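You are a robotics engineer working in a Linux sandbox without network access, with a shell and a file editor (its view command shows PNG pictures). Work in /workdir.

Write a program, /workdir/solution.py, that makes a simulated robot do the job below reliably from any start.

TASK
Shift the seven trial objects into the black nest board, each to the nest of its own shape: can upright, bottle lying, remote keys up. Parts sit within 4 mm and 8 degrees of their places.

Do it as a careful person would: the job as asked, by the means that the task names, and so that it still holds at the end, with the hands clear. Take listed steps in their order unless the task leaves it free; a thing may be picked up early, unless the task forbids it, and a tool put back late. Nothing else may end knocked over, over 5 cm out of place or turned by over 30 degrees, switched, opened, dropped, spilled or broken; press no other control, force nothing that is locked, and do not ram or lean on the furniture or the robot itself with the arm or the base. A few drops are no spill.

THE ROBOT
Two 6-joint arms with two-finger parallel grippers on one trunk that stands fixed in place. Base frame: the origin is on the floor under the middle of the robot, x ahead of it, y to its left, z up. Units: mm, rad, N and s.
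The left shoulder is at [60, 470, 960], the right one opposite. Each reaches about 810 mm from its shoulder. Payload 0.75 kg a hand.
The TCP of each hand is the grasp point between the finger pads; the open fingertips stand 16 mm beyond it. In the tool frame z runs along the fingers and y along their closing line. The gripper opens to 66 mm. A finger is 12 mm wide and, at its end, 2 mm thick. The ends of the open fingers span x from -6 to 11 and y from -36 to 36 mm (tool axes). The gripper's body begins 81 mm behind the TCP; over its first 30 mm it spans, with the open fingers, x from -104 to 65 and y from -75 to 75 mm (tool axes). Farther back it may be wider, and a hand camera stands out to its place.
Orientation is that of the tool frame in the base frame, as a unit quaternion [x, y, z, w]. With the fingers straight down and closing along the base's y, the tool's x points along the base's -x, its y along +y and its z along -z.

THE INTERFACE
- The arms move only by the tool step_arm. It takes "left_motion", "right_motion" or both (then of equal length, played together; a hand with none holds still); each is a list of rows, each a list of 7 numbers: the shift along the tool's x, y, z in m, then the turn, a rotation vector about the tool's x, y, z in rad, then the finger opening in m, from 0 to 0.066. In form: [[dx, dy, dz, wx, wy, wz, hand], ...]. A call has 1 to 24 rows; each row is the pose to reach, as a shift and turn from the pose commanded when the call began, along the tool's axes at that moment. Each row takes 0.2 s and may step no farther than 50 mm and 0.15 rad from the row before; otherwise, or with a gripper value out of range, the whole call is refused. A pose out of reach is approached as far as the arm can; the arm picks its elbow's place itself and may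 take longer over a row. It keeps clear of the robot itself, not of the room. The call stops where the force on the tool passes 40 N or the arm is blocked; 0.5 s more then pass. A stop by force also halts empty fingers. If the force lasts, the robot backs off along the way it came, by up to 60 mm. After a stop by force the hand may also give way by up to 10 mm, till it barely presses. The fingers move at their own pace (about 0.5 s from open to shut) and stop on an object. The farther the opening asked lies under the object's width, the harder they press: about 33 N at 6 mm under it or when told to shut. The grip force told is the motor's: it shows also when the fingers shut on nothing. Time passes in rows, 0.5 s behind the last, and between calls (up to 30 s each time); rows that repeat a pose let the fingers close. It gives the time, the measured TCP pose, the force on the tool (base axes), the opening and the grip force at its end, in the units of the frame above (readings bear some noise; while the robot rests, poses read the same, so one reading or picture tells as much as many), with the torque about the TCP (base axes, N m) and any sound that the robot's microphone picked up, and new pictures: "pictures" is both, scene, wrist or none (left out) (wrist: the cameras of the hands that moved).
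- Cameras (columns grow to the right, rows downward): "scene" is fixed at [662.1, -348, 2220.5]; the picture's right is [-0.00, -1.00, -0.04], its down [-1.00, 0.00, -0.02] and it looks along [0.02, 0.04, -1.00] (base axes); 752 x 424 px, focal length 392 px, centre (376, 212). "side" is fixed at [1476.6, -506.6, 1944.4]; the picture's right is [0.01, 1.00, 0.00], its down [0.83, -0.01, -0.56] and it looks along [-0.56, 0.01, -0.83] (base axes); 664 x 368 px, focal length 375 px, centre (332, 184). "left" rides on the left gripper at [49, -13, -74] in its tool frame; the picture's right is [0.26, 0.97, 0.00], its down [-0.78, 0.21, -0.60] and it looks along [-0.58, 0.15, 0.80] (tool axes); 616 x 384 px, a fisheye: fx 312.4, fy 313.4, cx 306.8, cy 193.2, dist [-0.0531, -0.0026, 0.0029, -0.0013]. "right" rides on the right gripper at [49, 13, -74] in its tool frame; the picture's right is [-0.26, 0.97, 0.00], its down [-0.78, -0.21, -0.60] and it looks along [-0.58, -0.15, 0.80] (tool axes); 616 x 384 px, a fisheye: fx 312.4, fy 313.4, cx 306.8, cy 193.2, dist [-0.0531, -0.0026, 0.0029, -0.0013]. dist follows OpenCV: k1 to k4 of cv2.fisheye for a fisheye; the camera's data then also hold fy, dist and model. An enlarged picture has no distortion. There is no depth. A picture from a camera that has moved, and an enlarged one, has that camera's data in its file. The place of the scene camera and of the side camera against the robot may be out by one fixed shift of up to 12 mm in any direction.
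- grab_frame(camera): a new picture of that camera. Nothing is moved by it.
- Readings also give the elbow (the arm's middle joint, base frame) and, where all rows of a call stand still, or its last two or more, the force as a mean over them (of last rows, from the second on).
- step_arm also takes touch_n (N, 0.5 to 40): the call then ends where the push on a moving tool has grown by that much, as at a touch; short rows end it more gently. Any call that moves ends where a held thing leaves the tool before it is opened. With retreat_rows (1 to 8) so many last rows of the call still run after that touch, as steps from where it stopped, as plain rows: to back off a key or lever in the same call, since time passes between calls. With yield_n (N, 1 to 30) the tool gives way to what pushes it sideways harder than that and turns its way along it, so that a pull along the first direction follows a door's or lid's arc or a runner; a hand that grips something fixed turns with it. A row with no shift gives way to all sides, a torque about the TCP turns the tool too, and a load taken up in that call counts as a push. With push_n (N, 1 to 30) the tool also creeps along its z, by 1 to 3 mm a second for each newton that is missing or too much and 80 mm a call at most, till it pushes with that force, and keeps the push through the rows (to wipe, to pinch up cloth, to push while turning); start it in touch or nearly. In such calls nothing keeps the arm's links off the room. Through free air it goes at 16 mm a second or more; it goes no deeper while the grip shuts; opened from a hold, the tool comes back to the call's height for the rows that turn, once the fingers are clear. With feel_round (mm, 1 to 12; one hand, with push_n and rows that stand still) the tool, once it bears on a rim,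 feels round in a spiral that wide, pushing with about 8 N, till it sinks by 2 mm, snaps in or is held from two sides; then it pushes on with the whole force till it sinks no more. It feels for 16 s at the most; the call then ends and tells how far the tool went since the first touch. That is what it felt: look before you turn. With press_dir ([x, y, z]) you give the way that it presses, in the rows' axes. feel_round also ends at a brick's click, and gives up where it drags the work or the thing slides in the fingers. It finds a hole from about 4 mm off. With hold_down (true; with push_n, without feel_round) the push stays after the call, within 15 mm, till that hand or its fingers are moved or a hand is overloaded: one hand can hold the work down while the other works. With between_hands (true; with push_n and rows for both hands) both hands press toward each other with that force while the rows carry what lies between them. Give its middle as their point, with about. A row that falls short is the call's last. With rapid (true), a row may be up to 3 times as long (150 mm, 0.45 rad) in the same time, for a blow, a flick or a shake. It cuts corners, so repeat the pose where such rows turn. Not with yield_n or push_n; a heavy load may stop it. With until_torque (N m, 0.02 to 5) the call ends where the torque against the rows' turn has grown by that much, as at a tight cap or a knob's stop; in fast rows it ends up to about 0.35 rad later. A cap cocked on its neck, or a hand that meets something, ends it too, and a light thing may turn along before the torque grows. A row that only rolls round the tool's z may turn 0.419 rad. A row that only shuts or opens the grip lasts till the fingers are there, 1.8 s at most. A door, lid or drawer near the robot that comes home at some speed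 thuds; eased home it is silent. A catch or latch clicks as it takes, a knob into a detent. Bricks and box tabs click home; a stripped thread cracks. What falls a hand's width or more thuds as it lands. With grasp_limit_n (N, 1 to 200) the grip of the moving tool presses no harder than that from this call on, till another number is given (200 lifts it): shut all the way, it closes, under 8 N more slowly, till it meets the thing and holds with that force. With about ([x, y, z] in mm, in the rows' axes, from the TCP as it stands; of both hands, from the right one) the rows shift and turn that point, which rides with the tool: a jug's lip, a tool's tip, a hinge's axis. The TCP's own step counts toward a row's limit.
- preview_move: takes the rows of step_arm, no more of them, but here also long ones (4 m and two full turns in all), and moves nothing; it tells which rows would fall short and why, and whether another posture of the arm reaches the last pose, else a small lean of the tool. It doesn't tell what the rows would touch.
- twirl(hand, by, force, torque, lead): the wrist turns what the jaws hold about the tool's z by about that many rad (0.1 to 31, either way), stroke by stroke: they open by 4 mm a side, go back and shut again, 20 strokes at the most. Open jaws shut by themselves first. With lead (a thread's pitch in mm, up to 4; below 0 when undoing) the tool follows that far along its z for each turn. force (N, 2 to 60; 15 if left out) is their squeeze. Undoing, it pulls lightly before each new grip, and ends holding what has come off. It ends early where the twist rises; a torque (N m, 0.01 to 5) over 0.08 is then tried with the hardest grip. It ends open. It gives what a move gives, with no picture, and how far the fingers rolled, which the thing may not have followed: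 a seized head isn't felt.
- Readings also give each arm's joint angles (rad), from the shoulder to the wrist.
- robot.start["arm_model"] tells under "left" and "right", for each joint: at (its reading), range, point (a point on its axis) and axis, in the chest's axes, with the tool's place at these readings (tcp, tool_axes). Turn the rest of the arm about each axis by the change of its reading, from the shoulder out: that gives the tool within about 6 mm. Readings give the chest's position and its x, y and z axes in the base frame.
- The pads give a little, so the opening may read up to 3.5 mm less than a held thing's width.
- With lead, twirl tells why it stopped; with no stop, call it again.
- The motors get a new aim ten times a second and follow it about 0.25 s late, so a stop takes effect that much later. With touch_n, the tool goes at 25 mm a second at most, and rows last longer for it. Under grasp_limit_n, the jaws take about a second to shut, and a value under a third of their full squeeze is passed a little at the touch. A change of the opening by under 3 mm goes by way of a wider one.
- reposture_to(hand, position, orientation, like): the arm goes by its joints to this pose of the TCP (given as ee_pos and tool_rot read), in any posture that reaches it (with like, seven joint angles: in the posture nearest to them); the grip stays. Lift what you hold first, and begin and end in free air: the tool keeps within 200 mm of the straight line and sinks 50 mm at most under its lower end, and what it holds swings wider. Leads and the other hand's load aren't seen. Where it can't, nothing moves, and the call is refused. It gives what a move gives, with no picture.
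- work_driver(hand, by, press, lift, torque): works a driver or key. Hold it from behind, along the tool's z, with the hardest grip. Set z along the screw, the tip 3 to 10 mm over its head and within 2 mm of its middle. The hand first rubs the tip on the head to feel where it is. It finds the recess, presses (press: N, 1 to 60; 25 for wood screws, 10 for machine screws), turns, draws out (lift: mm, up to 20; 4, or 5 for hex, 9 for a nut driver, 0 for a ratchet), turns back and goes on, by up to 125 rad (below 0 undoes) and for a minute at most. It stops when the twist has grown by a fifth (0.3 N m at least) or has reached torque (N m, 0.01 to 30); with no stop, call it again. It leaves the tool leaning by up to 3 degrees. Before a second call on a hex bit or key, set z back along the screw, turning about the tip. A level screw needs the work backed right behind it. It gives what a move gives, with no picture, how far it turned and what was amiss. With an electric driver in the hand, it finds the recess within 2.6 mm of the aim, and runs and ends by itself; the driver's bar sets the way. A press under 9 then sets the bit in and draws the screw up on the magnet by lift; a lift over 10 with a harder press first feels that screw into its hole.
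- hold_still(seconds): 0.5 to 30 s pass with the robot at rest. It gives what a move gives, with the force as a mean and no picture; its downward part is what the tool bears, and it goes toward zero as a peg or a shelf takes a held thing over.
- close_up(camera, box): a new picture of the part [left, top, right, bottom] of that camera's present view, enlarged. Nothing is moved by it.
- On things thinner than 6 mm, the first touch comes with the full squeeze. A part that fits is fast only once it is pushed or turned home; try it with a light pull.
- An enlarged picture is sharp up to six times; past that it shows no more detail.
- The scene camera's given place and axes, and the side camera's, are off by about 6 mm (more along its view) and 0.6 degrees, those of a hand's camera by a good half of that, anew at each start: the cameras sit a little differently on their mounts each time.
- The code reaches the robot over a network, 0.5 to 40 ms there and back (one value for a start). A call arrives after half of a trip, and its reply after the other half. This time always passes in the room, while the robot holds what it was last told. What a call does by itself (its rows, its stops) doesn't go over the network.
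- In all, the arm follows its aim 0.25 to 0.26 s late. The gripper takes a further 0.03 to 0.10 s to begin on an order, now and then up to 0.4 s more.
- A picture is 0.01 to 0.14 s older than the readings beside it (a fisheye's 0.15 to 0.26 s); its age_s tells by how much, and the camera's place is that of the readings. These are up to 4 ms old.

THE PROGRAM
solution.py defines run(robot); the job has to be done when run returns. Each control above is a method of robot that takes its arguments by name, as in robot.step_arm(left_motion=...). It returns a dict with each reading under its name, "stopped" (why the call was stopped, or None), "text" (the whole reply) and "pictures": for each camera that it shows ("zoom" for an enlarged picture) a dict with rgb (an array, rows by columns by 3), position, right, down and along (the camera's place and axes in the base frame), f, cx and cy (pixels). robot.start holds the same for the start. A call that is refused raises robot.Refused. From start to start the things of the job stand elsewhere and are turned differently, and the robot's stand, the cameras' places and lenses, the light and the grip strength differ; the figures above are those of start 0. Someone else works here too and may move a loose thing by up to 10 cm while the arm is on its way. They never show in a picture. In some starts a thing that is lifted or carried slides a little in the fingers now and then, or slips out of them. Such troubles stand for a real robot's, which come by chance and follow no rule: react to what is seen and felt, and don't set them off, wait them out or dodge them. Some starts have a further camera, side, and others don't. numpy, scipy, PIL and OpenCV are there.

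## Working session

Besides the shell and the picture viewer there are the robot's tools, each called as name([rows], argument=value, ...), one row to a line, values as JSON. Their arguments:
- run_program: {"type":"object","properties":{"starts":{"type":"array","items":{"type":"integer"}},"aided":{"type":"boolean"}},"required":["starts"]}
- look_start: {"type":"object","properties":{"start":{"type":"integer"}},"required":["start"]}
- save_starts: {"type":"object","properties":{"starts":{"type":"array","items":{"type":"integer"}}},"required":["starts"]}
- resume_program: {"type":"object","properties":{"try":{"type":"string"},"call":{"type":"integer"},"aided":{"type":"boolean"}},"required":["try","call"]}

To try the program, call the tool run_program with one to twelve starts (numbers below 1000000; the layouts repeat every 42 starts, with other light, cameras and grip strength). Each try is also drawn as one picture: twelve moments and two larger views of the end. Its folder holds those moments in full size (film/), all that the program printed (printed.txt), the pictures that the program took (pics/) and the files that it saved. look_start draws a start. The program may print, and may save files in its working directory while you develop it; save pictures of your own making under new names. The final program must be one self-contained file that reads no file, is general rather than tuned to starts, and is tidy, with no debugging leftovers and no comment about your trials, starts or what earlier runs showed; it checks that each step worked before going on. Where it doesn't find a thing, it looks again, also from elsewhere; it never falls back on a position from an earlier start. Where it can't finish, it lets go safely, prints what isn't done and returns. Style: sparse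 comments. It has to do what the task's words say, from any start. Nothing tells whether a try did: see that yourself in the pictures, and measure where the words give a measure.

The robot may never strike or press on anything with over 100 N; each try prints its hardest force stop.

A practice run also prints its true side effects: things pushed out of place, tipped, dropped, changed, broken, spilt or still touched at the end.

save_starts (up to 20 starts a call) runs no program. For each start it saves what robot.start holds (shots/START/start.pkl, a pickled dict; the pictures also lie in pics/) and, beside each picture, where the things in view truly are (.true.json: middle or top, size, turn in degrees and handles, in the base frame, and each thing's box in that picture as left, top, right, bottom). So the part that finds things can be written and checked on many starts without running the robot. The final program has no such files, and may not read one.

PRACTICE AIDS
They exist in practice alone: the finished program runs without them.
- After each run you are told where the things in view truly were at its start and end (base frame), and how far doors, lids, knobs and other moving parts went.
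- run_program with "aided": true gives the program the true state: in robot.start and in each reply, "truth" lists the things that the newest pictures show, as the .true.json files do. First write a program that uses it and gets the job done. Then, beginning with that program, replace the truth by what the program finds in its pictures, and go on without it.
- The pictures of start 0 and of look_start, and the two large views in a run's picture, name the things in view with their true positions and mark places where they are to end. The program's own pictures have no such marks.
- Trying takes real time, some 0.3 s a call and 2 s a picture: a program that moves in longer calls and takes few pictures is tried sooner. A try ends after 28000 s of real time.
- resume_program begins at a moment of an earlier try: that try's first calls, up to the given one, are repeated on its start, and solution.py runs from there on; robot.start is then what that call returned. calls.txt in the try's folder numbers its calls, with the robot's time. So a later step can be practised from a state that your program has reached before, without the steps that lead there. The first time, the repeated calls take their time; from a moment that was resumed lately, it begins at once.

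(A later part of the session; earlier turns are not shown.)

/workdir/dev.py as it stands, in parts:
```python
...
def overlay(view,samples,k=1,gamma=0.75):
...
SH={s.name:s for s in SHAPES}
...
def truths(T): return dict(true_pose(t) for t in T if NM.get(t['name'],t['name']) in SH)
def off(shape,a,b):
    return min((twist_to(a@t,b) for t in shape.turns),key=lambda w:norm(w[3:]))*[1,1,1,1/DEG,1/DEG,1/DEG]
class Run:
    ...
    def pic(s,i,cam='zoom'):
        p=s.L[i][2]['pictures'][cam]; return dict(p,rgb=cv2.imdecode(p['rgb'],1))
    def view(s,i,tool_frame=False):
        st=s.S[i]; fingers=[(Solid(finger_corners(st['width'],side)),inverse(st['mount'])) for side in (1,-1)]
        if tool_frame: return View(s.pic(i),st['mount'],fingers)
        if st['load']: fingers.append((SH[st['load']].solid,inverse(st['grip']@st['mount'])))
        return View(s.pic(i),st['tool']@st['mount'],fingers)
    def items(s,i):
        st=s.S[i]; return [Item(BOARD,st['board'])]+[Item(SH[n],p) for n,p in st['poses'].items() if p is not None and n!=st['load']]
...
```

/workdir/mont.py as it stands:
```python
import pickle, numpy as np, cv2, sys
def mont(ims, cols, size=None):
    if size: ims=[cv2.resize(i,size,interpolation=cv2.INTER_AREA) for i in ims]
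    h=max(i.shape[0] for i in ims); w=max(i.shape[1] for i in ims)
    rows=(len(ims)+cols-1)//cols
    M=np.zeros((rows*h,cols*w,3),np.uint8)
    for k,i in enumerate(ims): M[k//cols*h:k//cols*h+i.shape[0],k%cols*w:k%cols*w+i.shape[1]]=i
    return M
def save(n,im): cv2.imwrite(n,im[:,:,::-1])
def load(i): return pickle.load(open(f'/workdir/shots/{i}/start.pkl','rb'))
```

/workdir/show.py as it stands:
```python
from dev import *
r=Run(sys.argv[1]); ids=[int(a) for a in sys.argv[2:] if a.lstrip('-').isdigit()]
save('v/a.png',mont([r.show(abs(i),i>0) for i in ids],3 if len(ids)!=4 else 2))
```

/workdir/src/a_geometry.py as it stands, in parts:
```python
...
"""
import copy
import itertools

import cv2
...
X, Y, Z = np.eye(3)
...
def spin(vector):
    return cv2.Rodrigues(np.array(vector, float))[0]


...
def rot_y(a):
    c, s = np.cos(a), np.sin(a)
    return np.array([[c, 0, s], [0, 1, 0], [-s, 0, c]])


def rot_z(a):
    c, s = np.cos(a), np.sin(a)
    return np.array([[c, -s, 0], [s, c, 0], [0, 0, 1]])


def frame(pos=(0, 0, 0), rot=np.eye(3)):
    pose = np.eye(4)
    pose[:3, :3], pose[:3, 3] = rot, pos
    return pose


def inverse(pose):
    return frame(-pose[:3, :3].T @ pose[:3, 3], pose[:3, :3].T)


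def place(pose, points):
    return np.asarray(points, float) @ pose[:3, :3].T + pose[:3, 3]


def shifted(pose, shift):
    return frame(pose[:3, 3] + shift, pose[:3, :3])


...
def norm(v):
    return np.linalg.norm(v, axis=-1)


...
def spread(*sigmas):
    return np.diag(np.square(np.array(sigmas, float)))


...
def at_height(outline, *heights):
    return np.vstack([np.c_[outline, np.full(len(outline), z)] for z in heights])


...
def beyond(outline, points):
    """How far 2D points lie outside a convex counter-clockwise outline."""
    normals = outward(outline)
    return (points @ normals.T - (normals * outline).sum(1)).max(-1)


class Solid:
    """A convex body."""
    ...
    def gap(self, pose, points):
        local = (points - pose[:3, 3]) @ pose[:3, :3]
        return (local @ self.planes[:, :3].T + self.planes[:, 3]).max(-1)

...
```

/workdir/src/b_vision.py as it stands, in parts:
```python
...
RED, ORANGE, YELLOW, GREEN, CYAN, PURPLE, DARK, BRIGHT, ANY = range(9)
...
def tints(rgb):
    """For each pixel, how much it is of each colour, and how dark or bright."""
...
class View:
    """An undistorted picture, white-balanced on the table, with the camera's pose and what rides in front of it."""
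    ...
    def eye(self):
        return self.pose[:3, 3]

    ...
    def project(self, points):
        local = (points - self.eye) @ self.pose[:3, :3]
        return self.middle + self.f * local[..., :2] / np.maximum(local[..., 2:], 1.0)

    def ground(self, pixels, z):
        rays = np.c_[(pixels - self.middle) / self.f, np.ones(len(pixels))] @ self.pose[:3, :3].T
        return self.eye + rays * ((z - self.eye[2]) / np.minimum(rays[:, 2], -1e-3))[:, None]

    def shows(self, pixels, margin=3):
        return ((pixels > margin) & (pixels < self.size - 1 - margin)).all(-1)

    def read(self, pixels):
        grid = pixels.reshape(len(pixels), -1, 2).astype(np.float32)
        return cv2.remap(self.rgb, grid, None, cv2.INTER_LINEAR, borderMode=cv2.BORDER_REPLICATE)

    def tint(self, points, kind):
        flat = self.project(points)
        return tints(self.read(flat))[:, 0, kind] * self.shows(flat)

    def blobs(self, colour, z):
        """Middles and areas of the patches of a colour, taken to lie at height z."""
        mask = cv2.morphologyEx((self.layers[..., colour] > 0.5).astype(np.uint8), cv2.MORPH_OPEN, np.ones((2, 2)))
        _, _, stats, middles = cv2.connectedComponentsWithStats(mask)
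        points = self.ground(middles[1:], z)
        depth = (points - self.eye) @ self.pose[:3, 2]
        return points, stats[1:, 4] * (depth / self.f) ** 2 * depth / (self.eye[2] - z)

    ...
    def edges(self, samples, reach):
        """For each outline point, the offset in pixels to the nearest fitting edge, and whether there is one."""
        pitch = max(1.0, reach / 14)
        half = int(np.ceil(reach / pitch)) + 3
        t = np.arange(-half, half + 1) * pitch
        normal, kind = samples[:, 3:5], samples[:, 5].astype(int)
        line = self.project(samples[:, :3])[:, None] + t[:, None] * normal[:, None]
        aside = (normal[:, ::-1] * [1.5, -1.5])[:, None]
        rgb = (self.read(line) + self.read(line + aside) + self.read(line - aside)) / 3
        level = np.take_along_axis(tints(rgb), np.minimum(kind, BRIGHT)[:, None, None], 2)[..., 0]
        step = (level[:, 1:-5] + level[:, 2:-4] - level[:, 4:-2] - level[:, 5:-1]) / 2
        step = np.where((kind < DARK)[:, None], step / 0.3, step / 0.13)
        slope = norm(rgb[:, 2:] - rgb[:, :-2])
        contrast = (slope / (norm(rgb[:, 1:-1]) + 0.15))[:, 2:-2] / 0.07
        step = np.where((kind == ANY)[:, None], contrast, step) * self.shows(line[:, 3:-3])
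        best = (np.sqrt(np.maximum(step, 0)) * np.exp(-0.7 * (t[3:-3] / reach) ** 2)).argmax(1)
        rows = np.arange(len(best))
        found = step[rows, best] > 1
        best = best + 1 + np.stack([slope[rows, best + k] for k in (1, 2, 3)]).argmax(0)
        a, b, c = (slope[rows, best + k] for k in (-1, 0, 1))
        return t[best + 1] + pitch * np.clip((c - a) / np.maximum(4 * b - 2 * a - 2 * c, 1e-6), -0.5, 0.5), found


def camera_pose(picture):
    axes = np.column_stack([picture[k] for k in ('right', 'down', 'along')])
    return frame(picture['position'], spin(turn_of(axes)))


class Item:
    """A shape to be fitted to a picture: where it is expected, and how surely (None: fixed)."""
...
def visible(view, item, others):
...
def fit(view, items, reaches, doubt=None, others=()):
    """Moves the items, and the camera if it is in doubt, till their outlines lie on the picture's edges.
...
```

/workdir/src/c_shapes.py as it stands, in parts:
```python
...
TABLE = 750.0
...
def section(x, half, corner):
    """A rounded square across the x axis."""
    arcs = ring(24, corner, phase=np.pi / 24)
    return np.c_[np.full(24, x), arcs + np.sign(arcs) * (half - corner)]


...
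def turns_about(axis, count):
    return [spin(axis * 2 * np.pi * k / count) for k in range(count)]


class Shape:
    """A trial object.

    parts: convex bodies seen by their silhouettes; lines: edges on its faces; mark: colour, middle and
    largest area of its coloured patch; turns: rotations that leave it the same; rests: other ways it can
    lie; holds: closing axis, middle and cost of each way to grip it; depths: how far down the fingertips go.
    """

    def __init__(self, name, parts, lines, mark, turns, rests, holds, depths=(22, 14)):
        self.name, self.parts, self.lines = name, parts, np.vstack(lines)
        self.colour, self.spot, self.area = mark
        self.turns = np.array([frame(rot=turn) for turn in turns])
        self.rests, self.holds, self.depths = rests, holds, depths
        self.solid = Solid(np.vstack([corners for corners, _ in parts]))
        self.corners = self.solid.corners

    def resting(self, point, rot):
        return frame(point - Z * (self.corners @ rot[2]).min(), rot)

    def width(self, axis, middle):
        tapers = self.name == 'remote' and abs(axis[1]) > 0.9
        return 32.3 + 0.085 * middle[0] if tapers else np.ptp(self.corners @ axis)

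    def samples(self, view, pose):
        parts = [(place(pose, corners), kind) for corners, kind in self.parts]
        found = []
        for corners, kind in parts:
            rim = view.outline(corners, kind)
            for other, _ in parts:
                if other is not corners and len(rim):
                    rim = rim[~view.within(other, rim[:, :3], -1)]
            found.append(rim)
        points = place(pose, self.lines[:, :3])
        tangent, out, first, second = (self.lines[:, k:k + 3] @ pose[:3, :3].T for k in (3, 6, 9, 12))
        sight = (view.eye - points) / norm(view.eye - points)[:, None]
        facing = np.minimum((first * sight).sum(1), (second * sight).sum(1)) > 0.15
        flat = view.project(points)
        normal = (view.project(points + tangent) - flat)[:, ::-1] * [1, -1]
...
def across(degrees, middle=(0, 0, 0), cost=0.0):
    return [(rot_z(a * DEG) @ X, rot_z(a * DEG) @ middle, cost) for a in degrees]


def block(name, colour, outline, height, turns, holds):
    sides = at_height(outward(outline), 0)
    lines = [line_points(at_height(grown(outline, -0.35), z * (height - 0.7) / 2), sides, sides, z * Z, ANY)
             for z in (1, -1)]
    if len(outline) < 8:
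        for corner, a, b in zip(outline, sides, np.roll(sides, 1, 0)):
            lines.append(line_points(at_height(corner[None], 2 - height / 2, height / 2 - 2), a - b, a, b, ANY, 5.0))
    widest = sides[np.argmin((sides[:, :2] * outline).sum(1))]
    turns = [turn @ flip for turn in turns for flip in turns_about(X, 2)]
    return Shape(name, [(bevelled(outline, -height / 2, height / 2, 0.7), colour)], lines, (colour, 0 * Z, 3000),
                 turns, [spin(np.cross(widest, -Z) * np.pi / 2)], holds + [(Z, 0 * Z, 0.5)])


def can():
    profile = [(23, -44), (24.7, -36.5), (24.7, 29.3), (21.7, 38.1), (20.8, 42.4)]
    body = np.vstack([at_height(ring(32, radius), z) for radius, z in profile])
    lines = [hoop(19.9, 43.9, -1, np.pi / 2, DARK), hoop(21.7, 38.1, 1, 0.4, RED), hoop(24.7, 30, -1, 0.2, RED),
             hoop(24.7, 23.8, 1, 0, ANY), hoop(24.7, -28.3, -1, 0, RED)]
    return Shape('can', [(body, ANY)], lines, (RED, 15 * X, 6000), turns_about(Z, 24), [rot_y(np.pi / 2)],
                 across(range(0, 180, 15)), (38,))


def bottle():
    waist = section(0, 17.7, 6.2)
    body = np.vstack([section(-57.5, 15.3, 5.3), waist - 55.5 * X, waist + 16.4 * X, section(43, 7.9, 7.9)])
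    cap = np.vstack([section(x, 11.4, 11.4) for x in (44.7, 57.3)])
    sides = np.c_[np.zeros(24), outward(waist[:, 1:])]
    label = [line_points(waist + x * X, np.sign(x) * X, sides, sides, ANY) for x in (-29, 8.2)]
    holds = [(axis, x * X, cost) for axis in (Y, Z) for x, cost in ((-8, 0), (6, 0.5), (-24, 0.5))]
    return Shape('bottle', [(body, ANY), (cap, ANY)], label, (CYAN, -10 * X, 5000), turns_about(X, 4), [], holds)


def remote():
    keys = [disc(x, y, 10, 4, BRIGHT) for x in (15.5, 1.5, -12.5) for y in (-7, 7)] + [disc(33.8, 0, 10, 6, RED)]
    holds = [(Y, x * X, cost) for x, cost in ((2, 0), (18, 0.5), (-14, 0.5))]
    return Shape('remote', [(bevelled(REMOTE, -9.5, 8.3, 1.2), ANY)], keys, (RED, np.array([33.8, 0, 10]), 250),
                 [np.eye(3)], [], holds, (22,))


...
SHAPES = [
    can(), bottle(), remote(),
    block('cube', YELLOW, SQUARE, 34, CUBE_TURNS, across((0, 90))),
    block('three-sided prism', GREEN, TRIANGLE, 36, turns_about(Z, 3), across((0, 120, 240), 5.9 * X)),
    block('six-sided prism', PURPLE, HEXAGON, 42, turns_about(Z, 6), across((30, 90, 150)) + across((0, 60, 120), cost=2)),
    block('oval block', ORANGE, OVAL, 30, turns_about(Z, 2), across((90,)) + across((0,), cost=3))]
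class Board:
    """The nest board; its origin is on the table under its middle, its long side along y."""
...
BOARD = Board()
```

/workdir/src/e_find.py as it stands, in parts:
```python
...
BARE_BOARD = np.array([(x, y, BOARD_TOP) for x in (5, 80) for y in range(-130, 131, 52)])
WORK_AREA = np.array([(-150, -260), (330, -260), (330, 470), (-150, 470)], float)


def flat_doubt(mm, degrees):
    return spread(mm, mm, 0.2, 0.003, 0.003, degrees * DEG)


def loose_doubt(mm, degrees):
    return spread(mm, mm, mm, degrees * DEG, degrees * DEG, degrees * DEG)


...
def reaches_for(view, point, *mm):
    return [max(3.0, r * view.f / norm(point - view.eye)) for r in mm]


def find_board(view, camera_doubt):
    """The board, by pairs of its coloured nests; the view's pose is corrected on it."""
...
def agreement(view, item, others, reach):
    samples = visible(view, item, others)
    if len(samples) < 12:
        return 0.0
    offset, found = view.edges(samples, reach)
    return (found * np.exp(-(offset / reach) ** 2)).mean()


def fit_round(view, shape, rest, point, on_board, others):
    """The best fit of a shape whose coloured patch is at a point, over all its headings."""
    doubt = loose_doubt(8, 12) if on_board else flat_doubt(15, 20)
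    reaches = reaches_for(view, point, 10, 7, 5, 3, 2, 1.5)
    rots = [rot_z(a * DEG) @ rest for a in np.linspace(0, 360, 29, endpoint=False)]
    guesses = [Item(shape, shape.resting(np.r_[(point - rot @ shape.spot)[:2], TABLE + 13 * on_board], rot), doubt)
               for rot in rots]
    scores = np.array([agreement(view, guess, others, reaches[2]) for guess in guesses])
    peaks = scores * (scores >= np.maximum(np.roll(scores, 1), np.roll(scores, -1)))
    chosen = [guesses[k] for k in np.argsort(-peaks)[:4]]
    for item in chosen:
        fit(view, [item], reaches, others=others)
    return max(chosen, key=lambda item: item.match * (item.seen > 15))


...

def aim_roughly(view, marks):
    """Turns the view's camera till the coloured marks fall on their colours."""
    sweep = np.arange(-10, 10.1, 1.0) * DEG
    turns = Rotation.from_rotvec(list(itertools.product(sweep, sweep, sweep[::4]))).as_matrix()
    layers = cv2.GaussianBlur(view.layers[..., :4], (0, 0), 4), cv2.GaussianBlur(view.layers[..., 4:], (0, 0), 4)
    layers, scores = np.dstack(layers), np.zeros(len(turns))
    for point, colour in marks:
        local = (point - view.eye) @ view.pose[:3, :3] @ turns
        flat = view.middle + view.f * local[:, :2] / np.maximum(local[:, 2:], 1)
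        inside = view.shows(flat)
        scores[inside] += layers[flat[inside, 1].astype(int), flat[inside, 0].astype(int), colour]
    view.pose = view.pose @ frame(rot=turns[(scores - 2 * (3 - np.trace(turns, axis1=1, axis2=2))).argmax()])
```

View /workdir/v/a.png

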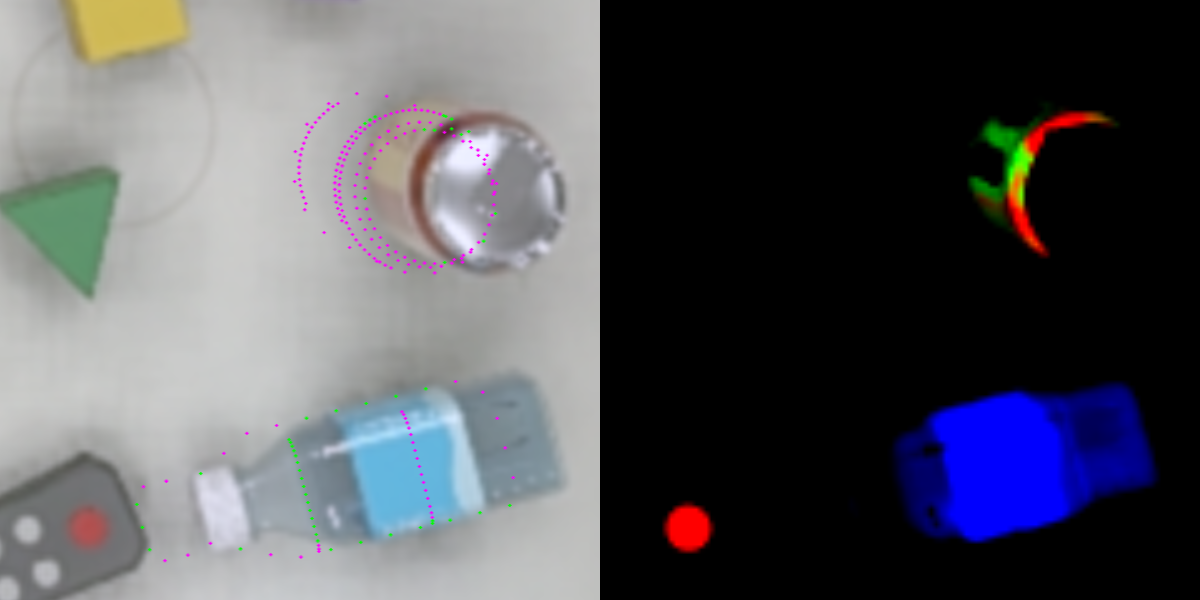

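```bash
cd /workdir; tr -s ' ' < runs/012_start2/notes.txt | grep located | sed 's/\[.*\]//' | cut -c1-150 | head -42; cat plan_b.txt
```

```text
 8 located right True  boa 549/0.99 ova 35/0.91
 12 located left True  boa 25/1.00 bot 55/0.58 rem 98/1.00 thr 40/0.97 six 21/0.19 ova 44/0.95
 17 located right False  can 194/0.77 rem 110/1.00 cub 68/1.00 thr 39/0.85 six 100/0.84 ova 50/0.98
 19 located right False  can 216/0.81 rem 101/0.99 cub 59/1.00 thr 22/0.77 six 106/0.91 ova 21/1.00
 28 located right False  boa 206/0.99 bot 91/0.40
 30 located right False  boa 198/0.98 bot 93/0.34
 36 located right False  boa 295/0.99 can 199/0.86 bot 89/0.47
 39 located right False  boa 257/0.90 rem 122/0.98 cub 46/1.00 thr 78/0.95 six 58/0.78
 41 located right False  boa 179/0.94 rem 125/0.97 cub 41/0.98 thr 84/0.95 six 70/0.79
 50 located right False  boa 424/0.97 cub 34/1.00 thr 29/1.00 ova 28/0.93
 52 located right False  boa 352/0.98 cub 43/0.86 thr 20/1.00 ova 20/1.00
 58 located right False  boa 444/0.93 rem 112/0.81 cub 72/0.88 thr 36/1.00 six 46/0.41 ova 45/0.93
 61 located right False  boa 608/0.92 six 57/0.37
 69 located right False  boa 197/0.85 bot 57/0.72 rem 118/0.94 cub 70/0.99 thr 83/0.24 ova 63/0.98
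 71 located right False  bot 60/0.77 rem 117/0.91 cub 82/1.00 thr 71/0.17 ova 32/1.00
 81 located right False  boa 320/0.90 can 128/0.73
 83 located right False  boa 304/0.91 can 101/0.86
 89 located right False  boa 314/0.93 can 210/0.79 cub 60/0.53
 92 located right False  boa 250/0.94 can 205/0.74 cub 41/1.00 six 29/0.72
 94 located right False  boa 269/0.93 can 217/0.71 cub 50/0.96 six 23/0.57
107 located right False  boa 372/0.97 can 158/0.80 bot 40/0.60 cub 52/1.00 thr 38/0.29 six 85/1.00
112 located left False  bot 159/0.54 rem 129/0.98
114 located left False  bot 187/0.49 rem 132/0.95
121 located right True  boa 372/0.95 can 198/0.79 cub 34/1.00 six 74/0.96 ova 35/0.94
126 located left False  rem 177/1.00 thr 100/0.09
128 located left False  rem 191/0.99 thr 83/0.07
137 located left False  boa 98/0.96 thr 40/0.15
139 located left False  boa 64/1.00 thr 57/0.21
144 located left False  boa 152/0.93 rem 176/1.00 thr 53/0.21 ova 21/1.00
150 located right False  boa 137/0.98 rem 181/1.00 thr 40/0.17 ova 56/1.00
152 located right False  boa 99/1.00 rem 200/1.00 thr 45/0.24 ova 40/1.00
161 located right False  boa 204/0.94 can 45/0.62 cub 22/1.00
163 located right False  boa 208/0.90 can 25/0.64
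169 located right False  boa 261/0.99 can 122/0.74 rem 141/1.00 cub 36/1.00 thr 28/0.18 ova 35/0.83
173 located right False  thr 54/0.39 ova 75/1.00
175 located right False  thr 32/0.16 ova 84/0.96
184 located right False  boa 137/0.91 six 101/0.80
186 located right False  boa 62/0.84 six 76/0.75
192 located right False  boa 104/0.80 six 122/0.83 ova 54/0.22
195 located right False  boa 113/0.86 thr 64/0.28 six 153/0.79 ova 35/0.97
197 located right False  boa 59/0.85 thr 70/0.29 six 152/0.89 ova 51/0.96
206 located right False  boa 171/0.82 thr 30/0.20 six 121/0.98
0 [ 432 -170] 7 can:R30/2 six:R-6/0 cub:R18/1 thr:R-24/2 rem*:L0/4 rem:R-6/1 bot*:L0/4 bot:R12/1 ova:L36/7 9s
1 [ 382 -120] 7 can:R36/3 six:R0/0 ova:L-6/1 bot:L18/1 cub:R24/1 thr:L24/2 rem*:L0/4 rem:R-12/1 7s
2 [ 382 -220] 7 can:R-12/0 six:R0/0 cub:R6/0 thr:R-18/2 bot*:L0/3 bot:R0/0 rem*:L0/4 rem:R0/1 ova:R-24/4 13s
3 [ 432 -220] 7 can:R24/1 six:R-6/0 cub:R-12/1 thr:R24/1 bot*:L0/3 bot:R-6/0 rem*:L-12/4 rem:R0/1 ova*:L18/5 ova:R0/1 21s
4 [ 432 -270] 7 can:R0/0 six:R0/0 thr:R0/0 cub:R12/1 bot*:L0/3 bot:R0/0 rem*:L24/7 rem:R0/1 ova*:L-36/10 ova:R0/1 13s
29 [ 432 -270] 7 can:R0/0 cub:R6/0 thr:R18/1 six:R24/2 bot*:L0/3 bot:R0/0 ova:R42/5 rem*:R-48/11 rem:R0/1 10s
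30 [ 432 -320] 7 can:R0/0 thr:R0/0 six:R0/0 cub:R6/0 bot:R12/1 ova:R18/2 rem:R-30/4 5s
31 [ 332 -170] 7 can:R-12/0 six:R-6/0 cub:R12/1 thr:R24/2 ova:L-18/2 bot*:L0/3 bot:R0/0 rem*:L0/4 rem:R0/1 14s
32 [ 432 -220] 7 can:R0/0 cub:R18/1 six:R-24/2 thr:R-30/3 bot*:L0/3 bot:R-6/0 rem*:L-6/4 rem:R0/1 ova*:L30/7 ova:R0/1 11s
33 [ 382 -220] 7 can:R-12/0 six:R0/0 cub:R-6/0 thr:R24/2 ova:R24/3 bot*:L0/3 bot:R0/0 rem*:L-6/4 rem:R0/1 13s
34 [ 482 -120] 7 can:R36/4 six:R-18/1 cub:R-30/3 ova:L-30/3 bot:L42/5 rem*:L-6/5 rem:R-18/2 thr*:L18/5 thr:R18/1 14s
35 [ 382 -220] 7 can:R-6/0 six:R0/0 cub:R6/0 thr:R-12/1 bot*:L0/3 bot:R0/0 rem*:L0/4 rem:R0/1 ova*:L24/5 ova:R0/1 17s
36 [ 432 -270] 7 can:R0/0 six:R-6/0 thr:R-6/0 ova:R0/1 cub:R-18/1 bot*:L0/3 bot:R0/0 STUCK {'remote'} 7s
37 [ 332 -170] 7 can:R18/1 six:R0/0 cub:R6/0 thr:R24/1 bot:L-24/2 rem*:L0/4 rem:R0/1 ova:L-18/4 10s
38 [ 482 -120] 7 can:R30/2 six:L-24/2 ova:L-24/3 thr*:L0/4 thr:R18/1 cub*:L-12/5 cub:R18/1 bot:L42/5 rem*:L6/5 rem:R-18/2 11s
39 [ 382 -220] 7 can:R0/0 six:R-6/0 thr:R-18/1 cub:R-18/2 bot*:L0/3 bot:R0/0 ova*:L6/4 ova:R0/1 rem*:L-12/4 rem:R0/1 31s
40 [ 382 -320] 7 can:R0/0 thr:R0/0 six:R0/0 bot:R6/0 ova:R-12/1 cub*:L-12/4 cub:R6/0 rem:R24/3 8s
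```

```bash
cd /workdir; python3 show.py 012 17 19 24 30 36 -186
```

```text
(no output)
```

View /workdir/v/a.png

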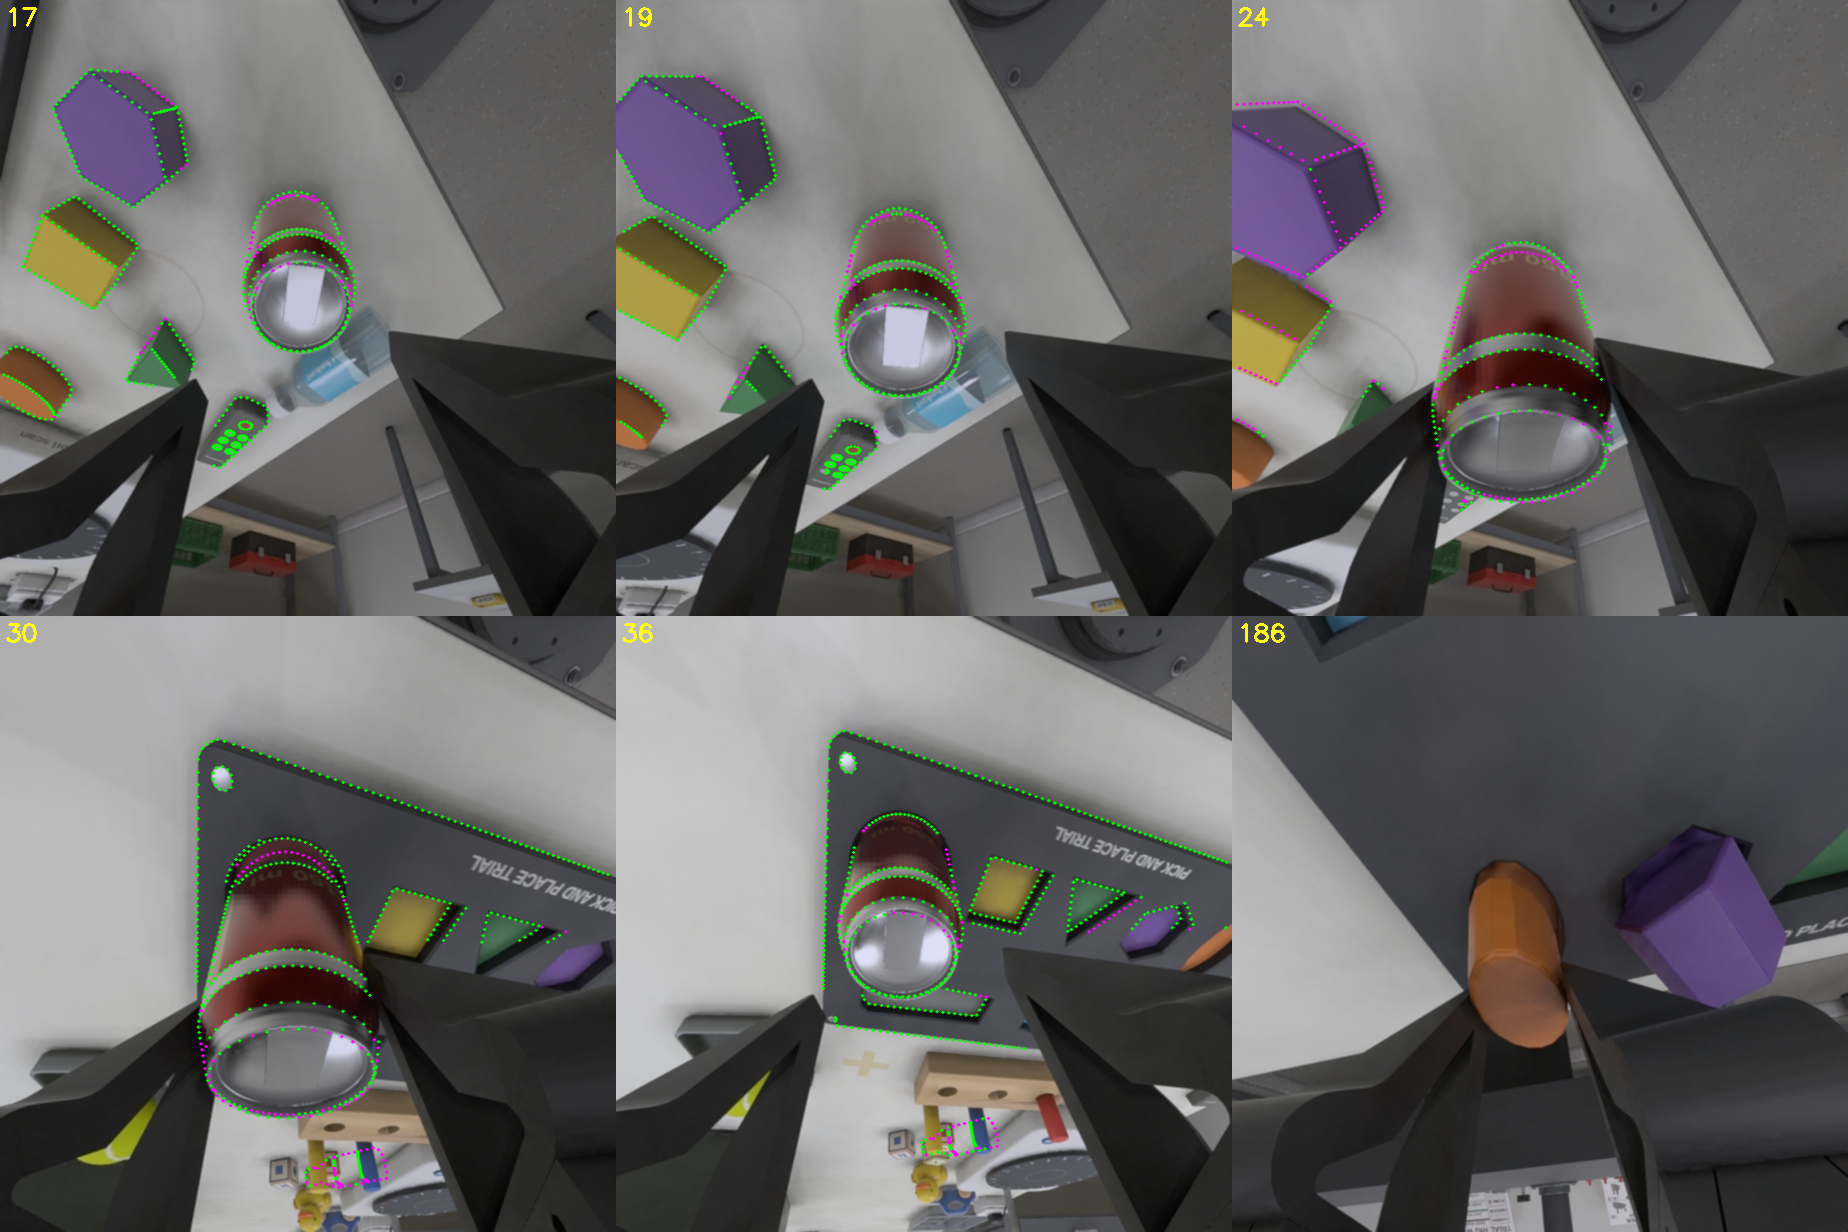

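```bash
cd /workdir; python3 - <<'E'
import re
def sub(f,a,b):
    s=open(f).read(); assert s.count(a)==1,(f,a,s.count(a)); open(f,'w').write(s.replace(a,b))
open('edit.py','w').write('''def sub(f,a,b):
    f='/workdir/src/'+f; s=open(f).read(); assert s.count(a)==1,(f,a,s.count(a)); open(f,'w').write(s.replace(a,b))
def cut(f,a,b,new):
    f='/workdir/src/'+f; s=open(f).read(); assert s.count(a)==1,(f,a,s.count(a)); i=s.index(a); j=s.index(b,i+1) if b else len(s); open(f,'w').write(s[:i]+new+s[j:])
''')
from edit import *
cut('b_vision.py',"        step = (level[:, 1:-5]","        best = (np.sqrt",'''        inside, outside = (level[:, 1:-5] + level[:, 2:-4]) / 2, (level[:, 4:-2] + level[:, 5:-1]) / 2
        slope = norm(rgb[:, 2:] - rgb[:, :-2])
        contrast = (slope / (norm(rgb[:, 1:-1]) + 0.15))[:, 2:-2] / 0.07
        coloured = np.maximum((inside - outside) / 0.3, inside * np.minimum(contrast, 1.3))
        step = np.select([kind[:, None] < DARK, kind[:, None] < ANY], [coloured, (inside - outside) / 0.13], contrast)
        step = step * self.shows(line[:, 3:-3])
''')
cut('c_shapes.py','class Shape:','    def resting','''class Shape:
    """A trial object.

    parts: convex bodies seen by their silhouettes; lines: edges on its faces; mark: its colour, points that show
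    it and the largest area of it; turns: rotations that leave it the same; rests: other ways it can lie; holds:
    closing axis, middle and cost of each way to grip it; depths: how far down the fingertips go; fair: the share
    of its edges that a picture must bear out.
    """

    def __init__(self, name, parts, lines, mark, turns, rests, holds, depths=(22, 14), fair=0.72):
        self.name, self.parts, self.lines = name, parts, np.vstack(lines)
        self.colour, self.core, self.area = mark
        self.turns = np.array([frame(rot=turn) for turn in turns])
        self.rests, self.holds, self.depths, self.fair = [np.eye(3)] + rests, holds, depths, fair
        self.solid = Solid(np.vstack([corners for corners, _ in parts]))
        self.corners = self.solid.corners

    @functools.lru_cache(None)
    def attitudes(self, tilt):
        """All different ways to lie, level or tilted by so much."""
        step = 5 / norm(self.corners).max()
        leans = [spin(rot_z(a * np.pi / 2) @ X * tilt) for a in range(4 if tilt else 1)]
        found = np.zeros((0, 3, 3))
        for rest, lean, a in itertools.product(self.rests, leans, np.arange(0, 2 * np.pi, step)):
            rot = rot_z(a) @ lean @ rest
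            if np.einsum('aij,bij->ab', found, rot @ self.turns[:, :3, :3]).max(initial=0) < 1 + 2 * np.cos(0.6 * step):
                found = np.concatenate([found, [rot]])
        return found

''')
sub('a_geometry.py','import copy\n','import copy\nimport functools\n')
sub('c_shapes.py',"""lines, (colour, 0 * Z, 3000),
                 turns,""","""lines, (colour, core, 6000),
                 turns,""")
sub('c_shapes.py',"    turns = [turn @ flip for","    core = 0.6 * at_height(outline, -height / 2, height / 2)\n    turns = [turn @ flip for")
sub('c_shapes.py',"""(RED, 15 * X, 6000), turns_about(Z, 24), [rot_y(np.pi / 2)],
                 across(range(0, 180, 15)), (38,))""","""(RED, 30 * Z[None], 6000), turns_about(Z, 72), [rot_y(np.pi / 2)],
                 across(range(0, 180, 15)), (38,), 0.55)""")
sub('c_shapes.py',"label, (CYAN, -10 * X, 5000), turns_about(X, 4), [], holds)","label, (CYAN, core, 9000), turns_about(X, 4), [], holds)")
sub('c_shapes.py',"    holds = [(axis, x * X, cost) for axis in (Y, Z)","    core = np.vstack([section(x, 8, 8)[::6] for x in (-13, -3)])\n    holds = [(axis, x * X, cost) for axis in (Y, Z)")
sub('c_shapes.py',"(RED, np.array([33.8, 0, 10]), 250)","(RED, np.array([(33.8, 0, 10)]), 250)")
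sub('e_find.py',"max(3.0, r * view.f","max(2.4, r * view.f")
sub('e_find.py',"[(-150, -260), (330, -260), (330, 470), (-150, 470)]","[(-150, -260), (300, -260), (300, 470), (-150, 470)]")
cut('e_find.py','def fit_round','def aim_roughly','''class Patch:
    """A coarse grid over part of a view that tells, for each cell, of edges in eight directions and of a colour."""

    HALF, SHIFT = 66, 18

    def __init__(self, view, point, colour):
        self.view, self.middle = view, view.project(point)
        self.pitch = max(1.0, 1.5 * view.f / ((point - view.eye) @ view.pose[:3, 2]))
        steps = np.arange(-3 * self.HALF - 1, 3 * self.HALF + 2) * self.pitch / 3
        rgb = view.read(self.middle + np.stack(np.meshgrid(steps, steps), -1))
        rgb = cv2.resize(rgb, (2 * self.HALF + 1,) * 2, interpolation=cv2.INTER_AREA)
        down, right = np.gradient(rgb / 0.05, axis=(0, 1)) / (norm(rgb)[..., None] + 0.15)
        total = np.hypot(norm(down), norm(right)) + 1e-6
        maps = [norm(right * np.cos(a) + down * np.sin(a)) for a in np.arange(8) * np.pi / 8]
        maps = [cv2.dilate(np.minimum(m, 1) * (m / total) ** 6, np.ones((3, 3))) for m in maps]
        maps = [np.pad(cv2.GaussianBlur(m, (0, 0), 0.8), self.SHIFT) for m in maps + [tints(rgb)[..., colour]]]
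        self.windows = np.lib.stride_tricks.sliding_window_view(np.float32(maps), (2 * self.SHIFT + 1,) * 2, (1, 2))

    def mean(self, layers, points):
        x, y = np.clip((self.view.project(points) - self.middle) / self.pitch + self.HALF + 0.5, 0, 2 * self.HALF).astype(int).T
        return self.windows[layers, y, x].mean(0)

    def slide(self, shape, pose, others):
        """How well a shape can be made to suit the patch by a level shift, and its pose then."""
        samples = visible(self.view, Item(shape, pose), others)
        if len(samples) < 15:
            return 0.0, pose
        samples = samples[::len(samples) // 100 + 1]
        directions = np.round(np.arctan2(samples[:, 4], samples[:, 3]) * 8 / np.pi).astype(int) % 8
        score = self.mean(directions, samples[:, :3]) + 0.3 * shape.solidly * self.mean(8, place(pose, shape.core))
        shift = (np.array(np.unravel_index(score.argmax(), score.shape)[::-1]) - self.SHIFT) * self.pitch
        return score.max(), frame(self.view.ground(self.view.project(pose[None, :3, 3]) + shift, pose[2, 3])[0], pose[:3, :3])


def merit(view, item):
    """The share of a fitted shape's edges that the picture bears out, less if it has the wrong colour."""
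    core = place(item.pose, item.shape.core)
    core = core[view.shows(view.project(core))]
    colour = view.tint(core, item.shape.colour).mean() if item.shape.solidly and len(core) else 1
    return item.match * min(1, 0.3 + colour) * min(1, item.seen / 25)


def fit_round(view, shape, pixel, floor, tilts, others):
    """The best fit of a shape whose colour shows at a pixel and whose lowest point is at about a given height."""
    patch, guesses = Patch(view, view.ground(pixel, floor + 25)[0], shape.colour), []
    for rot in np.vstack([shape.attitudes(tilt) for tilt in tilts]):
        pose = shape.resting(floor * Z, rot)
        mark = place(pose, shape.core.mean(0))
        guesses.append(patch.slide(shape, shifted(pose, view.ground(pixel, mark[2])[0] - mark), others))
    guesses.sort(key=lambda guess: -guess[0])
    doubt = flat_doubt(8, 12) if floor == TABLE else loose_doubt(6, 12)
    chosen = [Item(shape, pose, doubt) for _, pose in guesses[:4 * len(tilts)]]
    for item in chosen:
        fit(view, [item], reaches_for(view, item.pose[:3, 3], 5, 4, 3, 2, 1.3, 0.9), others=others)
    return max(chosen, key=lambda item: merit(view, item))


def find_shape(view, shape, board, others, askew=True):
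    """The best fit of a shape round the patches of its colour, on the table or else askew, or None."""
    empty = [board @ pose for name, (_, pose, colour) in BOARD.nests.items() if colour == shape.colour
             and agreement(view, Item(Board([name]), board), others[1:], 3) > 0.62]
    points, areas = view.blobs(shape.colour, place(shape.resting(TABLE * Z, np.eye(3)), shape.core.mean(0))[2])
    likely = (areas > min(60, shape.area / 8)) & (areas < shape.area)
    likely &= beyond(WORK_AREA, place(inverse(board), points)[:, :2]) < 0
    pixels = [view.project(point[None]) for point in points[likely][np.argsort(-areas[likely])]]
    pixels = [p for p in pixels if all(norm(view.ground(p, nest[2, 3] + 5) - nest[:3, 3]) > 16 for nest in empty)][:6]
    best, bar = None, shape.fair
    for (floor, tilts, handicap), pixel in itertools.product(LIES[:1 + askew], pixels):
        if bar + handicap < shape.fair + 0.2:
            item = fit_round(view, shape, pixel, floor, tilts, others)
            sunk = BOARD.solid.gap(board, place(item.pose, shape.corners)).min() < -4 and floor == TABLE
            if merit(view, item) - handicap > bar and not sunk:
                best, bar = item, merit(view, item) - handicap
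    return best


''')
sub('e_find.py',"\n\ndef flat_doubt","# Height of the lowest point, tilts tried and handicap: on the table, and in or on something.\nLIES = [(TABLE, (0,), 0.0), (TABLE + 8, (0, 0.4), 0.08)]\n\n\ndef flat_doubt")
sub('c_shapes.py',"        self.turns = np.array([frame(rot=turn) for turn in turns])\n","        self.solidly = name != 'can'\n        self.turns = np.array([frame(rot=turn) for turn in turns])\n")
E
cat > t_find.py <<'E'
from dev import *
ims=[]
def test(tag,z,T,Bt):
    t0=time.time(); v=View(z,camera_pose(z)); B,left=find_board(v,spread(8,8,10,.012,.012,.012))
    if B is None: print(tag,'no board'); return
    its=[Item(BOARD,B)]; out=[]
    for s in SHAPES:
        m=find_shape(v,s,B,its)
        if m: its.append(m); out.append('%s %.2f%s %s'%(s.name[:3],merit(v,m),'' if m.doubt[2,2]<1 else '*',' '.join(map(str,off(s,inverse(Bt)@T[s.name],inverse(B)@m.pose)[[0,1,5]].round().astype(int)))) if s.name in T else '')
        else: out.append(s.name[:3]+' NONE')
    print(tag,' | '.join(out),'%.1fs'%(time.time()-t0))
    ims.append(cv2.resize(overlay(v,np.vstack([visible(v,m,its) for m in its])),(752,424)))
for f in sorted(glob.glob('runs/007_*/log.pkl')):
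    L=pickle.load(open(f,'rb')); T=truths(L[0][2]['truth']); peg=[t for t in L[0][2]['truth'] if t['name']=='peg board'][0]
    Bt=frame(np.array(peg['centre'])*[1,1,0]+[-163.5,-40,750])
    for t,c,r in L:
        if t in('scene','side'): test(f[14:16]+' '+t,r['pictures']['zoom'],T,Bt)
r=Run('012'); Bt,T=pickle.load(open('layouts.pkl','rb'))[2]
for i in (4,64,103,220,299): test('012 %d'%i,r.pic(i),T,Bt)
save('v/a.png',mont(ims[-4:],2))
E
python3 t_find.py
```

```text
1/ scene can 0.68 -1 1 -2 | bot 0.91 0 1 0 | rem 1.00 -1 0 0 | cub 1.00 0 0 0 | thr 1.00 0 0 0 | six 0.95 0 1 -1 | ova 1.00 0 0 -1 5.0s
1/ side can 0.61 -1 0 2 | bot 0.91 -1 1 0 | rem 1.00 0 0 0 | cub 1.00 0 0 1 | thr 0.85* -63 -272 0 | six 0.97 0 0 3 | ova 0.97 0 0 0 12.1s
18 scene can 0.63 -1 1 -2 | bot 0.93 -1 1 0 | rem 1.00 -1 1 0 | cub 0.85 0 0 0 | thr 0.97 -1 0 0 | six 0.89 -1 0 1 | ova 0.97 -1 0 1 9.3s
18 side can 0.89* -5 -17 -1 | bot NONE | rem 0.81 0 2 0 | cub 0.88* -121 -274 -39 | thr NONE | six NONE | ova 0.74 -1 0 1 28.2s
38 scene can 0.62 0 1 0 | bot 0.89 -1 -1 0 | rem 1.00 -1 1 0 | cub 1.00 0 0 0 | thr 0.94 0 1 0 | six 0.85 0 1 -2 | ova 1.00 0 0 0 7.5s
38 side can 0.56 -1 0 -2 | bot 0.87 -1 0 0 | rem 1.00 -1 1 0 | cub 1.00 0 0 -1 | thr 0.97 0 0 0 | six 0.84* -156 -219 27 | ova 0.95 1 0 0 10.6s
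4/ scene can 0.68 -1 1 2 | bot 0.92 -1 0 0 | rem 1.00 -1 0 1 | cub 0.90 -1 -1 0 | thr 0.97 -1 0 1 | six 0.89 0 1 -1 | ova 0.97 0 -1 1 4.4s
4/ side can NONE | bot 0.80 1 8 87 | rem 0.77 0 3 0 | cub 0.81 0 0 -3 | thr NONE | six NONE | ova 0.86 0 2 7 20.5s
7/ scene can 0.64 0 0 -1 | bot 0.92 -1 0 -1 | rem 1.00 -1 0 0 | cub 0.97 0 0 0 | thr 0.94 1 0 1 | six 0.76 0 0 3 | ova 0.98 1 0 0 11.5s
7/ side can 0.75 -1 1 0 | bot 0.89 -1 2 0 | rem 0.89 -1 1 0 | cub 0.91 0 0 1 | thr 0.97 0 1 2 | six NONE | ova 1.00 0 -1 -1 7.4s
012 4 can NONE | bot 0.94 -1 1 0 | rem 1.00 -1 0 0 | cub 0.81* 2 4 0 | thr NONE | six 1.00 -1 0 0 | ova 0.88* -1 -4 3 11.8s
012 64 can NONE | bot 0.94 0 1 0 | rem 1.00 -1 0 0 | cub 0.81* 2 4 0 | thr NONE | six NONE | ova 0.88* 0 -4 3 12.6s
012 103 can NONE | bot 0.94 -1 1 0 | rem 1.00 -1 0 0 | cub 0.95* -69 -255 3 | thr NONE | six NONE | ova 0.88* -1 -4 -1 11.8s
012 220 can NONE | bot 0.94 0 1 0 | rem 0.98 -70 -436 82 | cub 0.92* -69 -256 3 | thr NONE | six NONE | ova NONE 9.7s
012 299 can NONE | bot 0.96 -12 -141 14 | rem 0.98 -70 -436 82 | cub 0.97* -69 -259 4 | thr NONE | six NONE | ova NONE 8.7s
```

```bash
cd /workdir; cat > t2.py <<'E'
from dev import *
r=Run('012'); Bt,T=pickle.load(open('layouts.pkl','rb'))[2]
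z=r.pic(4); v=View(z,camera_pose(z)); B,left=find_board(v,spread(8,8,10,.012,.012,.012)); S=[]
for n in ('cube','three-sided prism','can','oval block'):
    s=SH[n]; P=B@inverse(Bt)@T[n]
    it=Item(s,P,flat_doubt(8,12)); fit(v,[it],reaches_for(v,P[:3,3],5,4,3,2,1.3,.9)); print(n,it.seen,it.match,merit(v,it),off(s,P,it.pose)); S.append(visible(v,it,[]))
    pts,ar=v.blobs(s.colour,P[2,3]); k=norm(pts-P[:3,3]).argmin(); print(pts[k]-P[:3,3],ar[k])
    it=fit_round(v,s,v.project(pts[k:k+1]),TABLE,(0,),[Item(BOARD,B)]); print('   ',it.match,off(s,P,it.pose),len(s.attitudes(0)),len(s.attitudes(.4)))
im=overlay(v,np.vstack(S),6); c=v.project((B@inverse(Bt)@T['cube'])[:3,3])*6
save('v/a.png',cv2.getRectSubPix(im,(1200,600),(c[0],c[1]+130)))
E
python3 t2.py
```

```text
cube 15 0.8 0.48 [-0.07 -0.07 -0.    0.    0.   -0.16]
[-2.17  2.86  0.  ] 1520.2849658889745
    0.8 [ -0.14  -0.05  -0.03  -4.09 -89.9   -0.59] 18 72
three-sided prism 14 0.8571428571428571 0.48000000000000004 [-0.32 -0.3  -0.   -0.    0.    0.11]
[-2.95  2.68  0.  ] 813.3852233599579
    0.5925925925925926 [-10.34   5.95  -6.26  87.49 -24.11 -22.23] 31 222
can 182 0.521978021978022 0.521978021978022 [-1.08  1.08 -0.    0.01 -0.   -0.04]
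[  3.72 -12.54   0.  ] 41.597187715448115
    0.4945652173913043 [-1.07  1.12 -0.03  0.    0.   -0.6 ] 63 217
oval block 14 1.0 0.56 [-0.33  0.34  0.    0.   -0.    0.22]
[-1.71  2.67  0.  ] 1397.8420092494225
    0.5294117647058824 [-0.46  0.17 -1.11 38.24 81.52  5.05] 57 228
```

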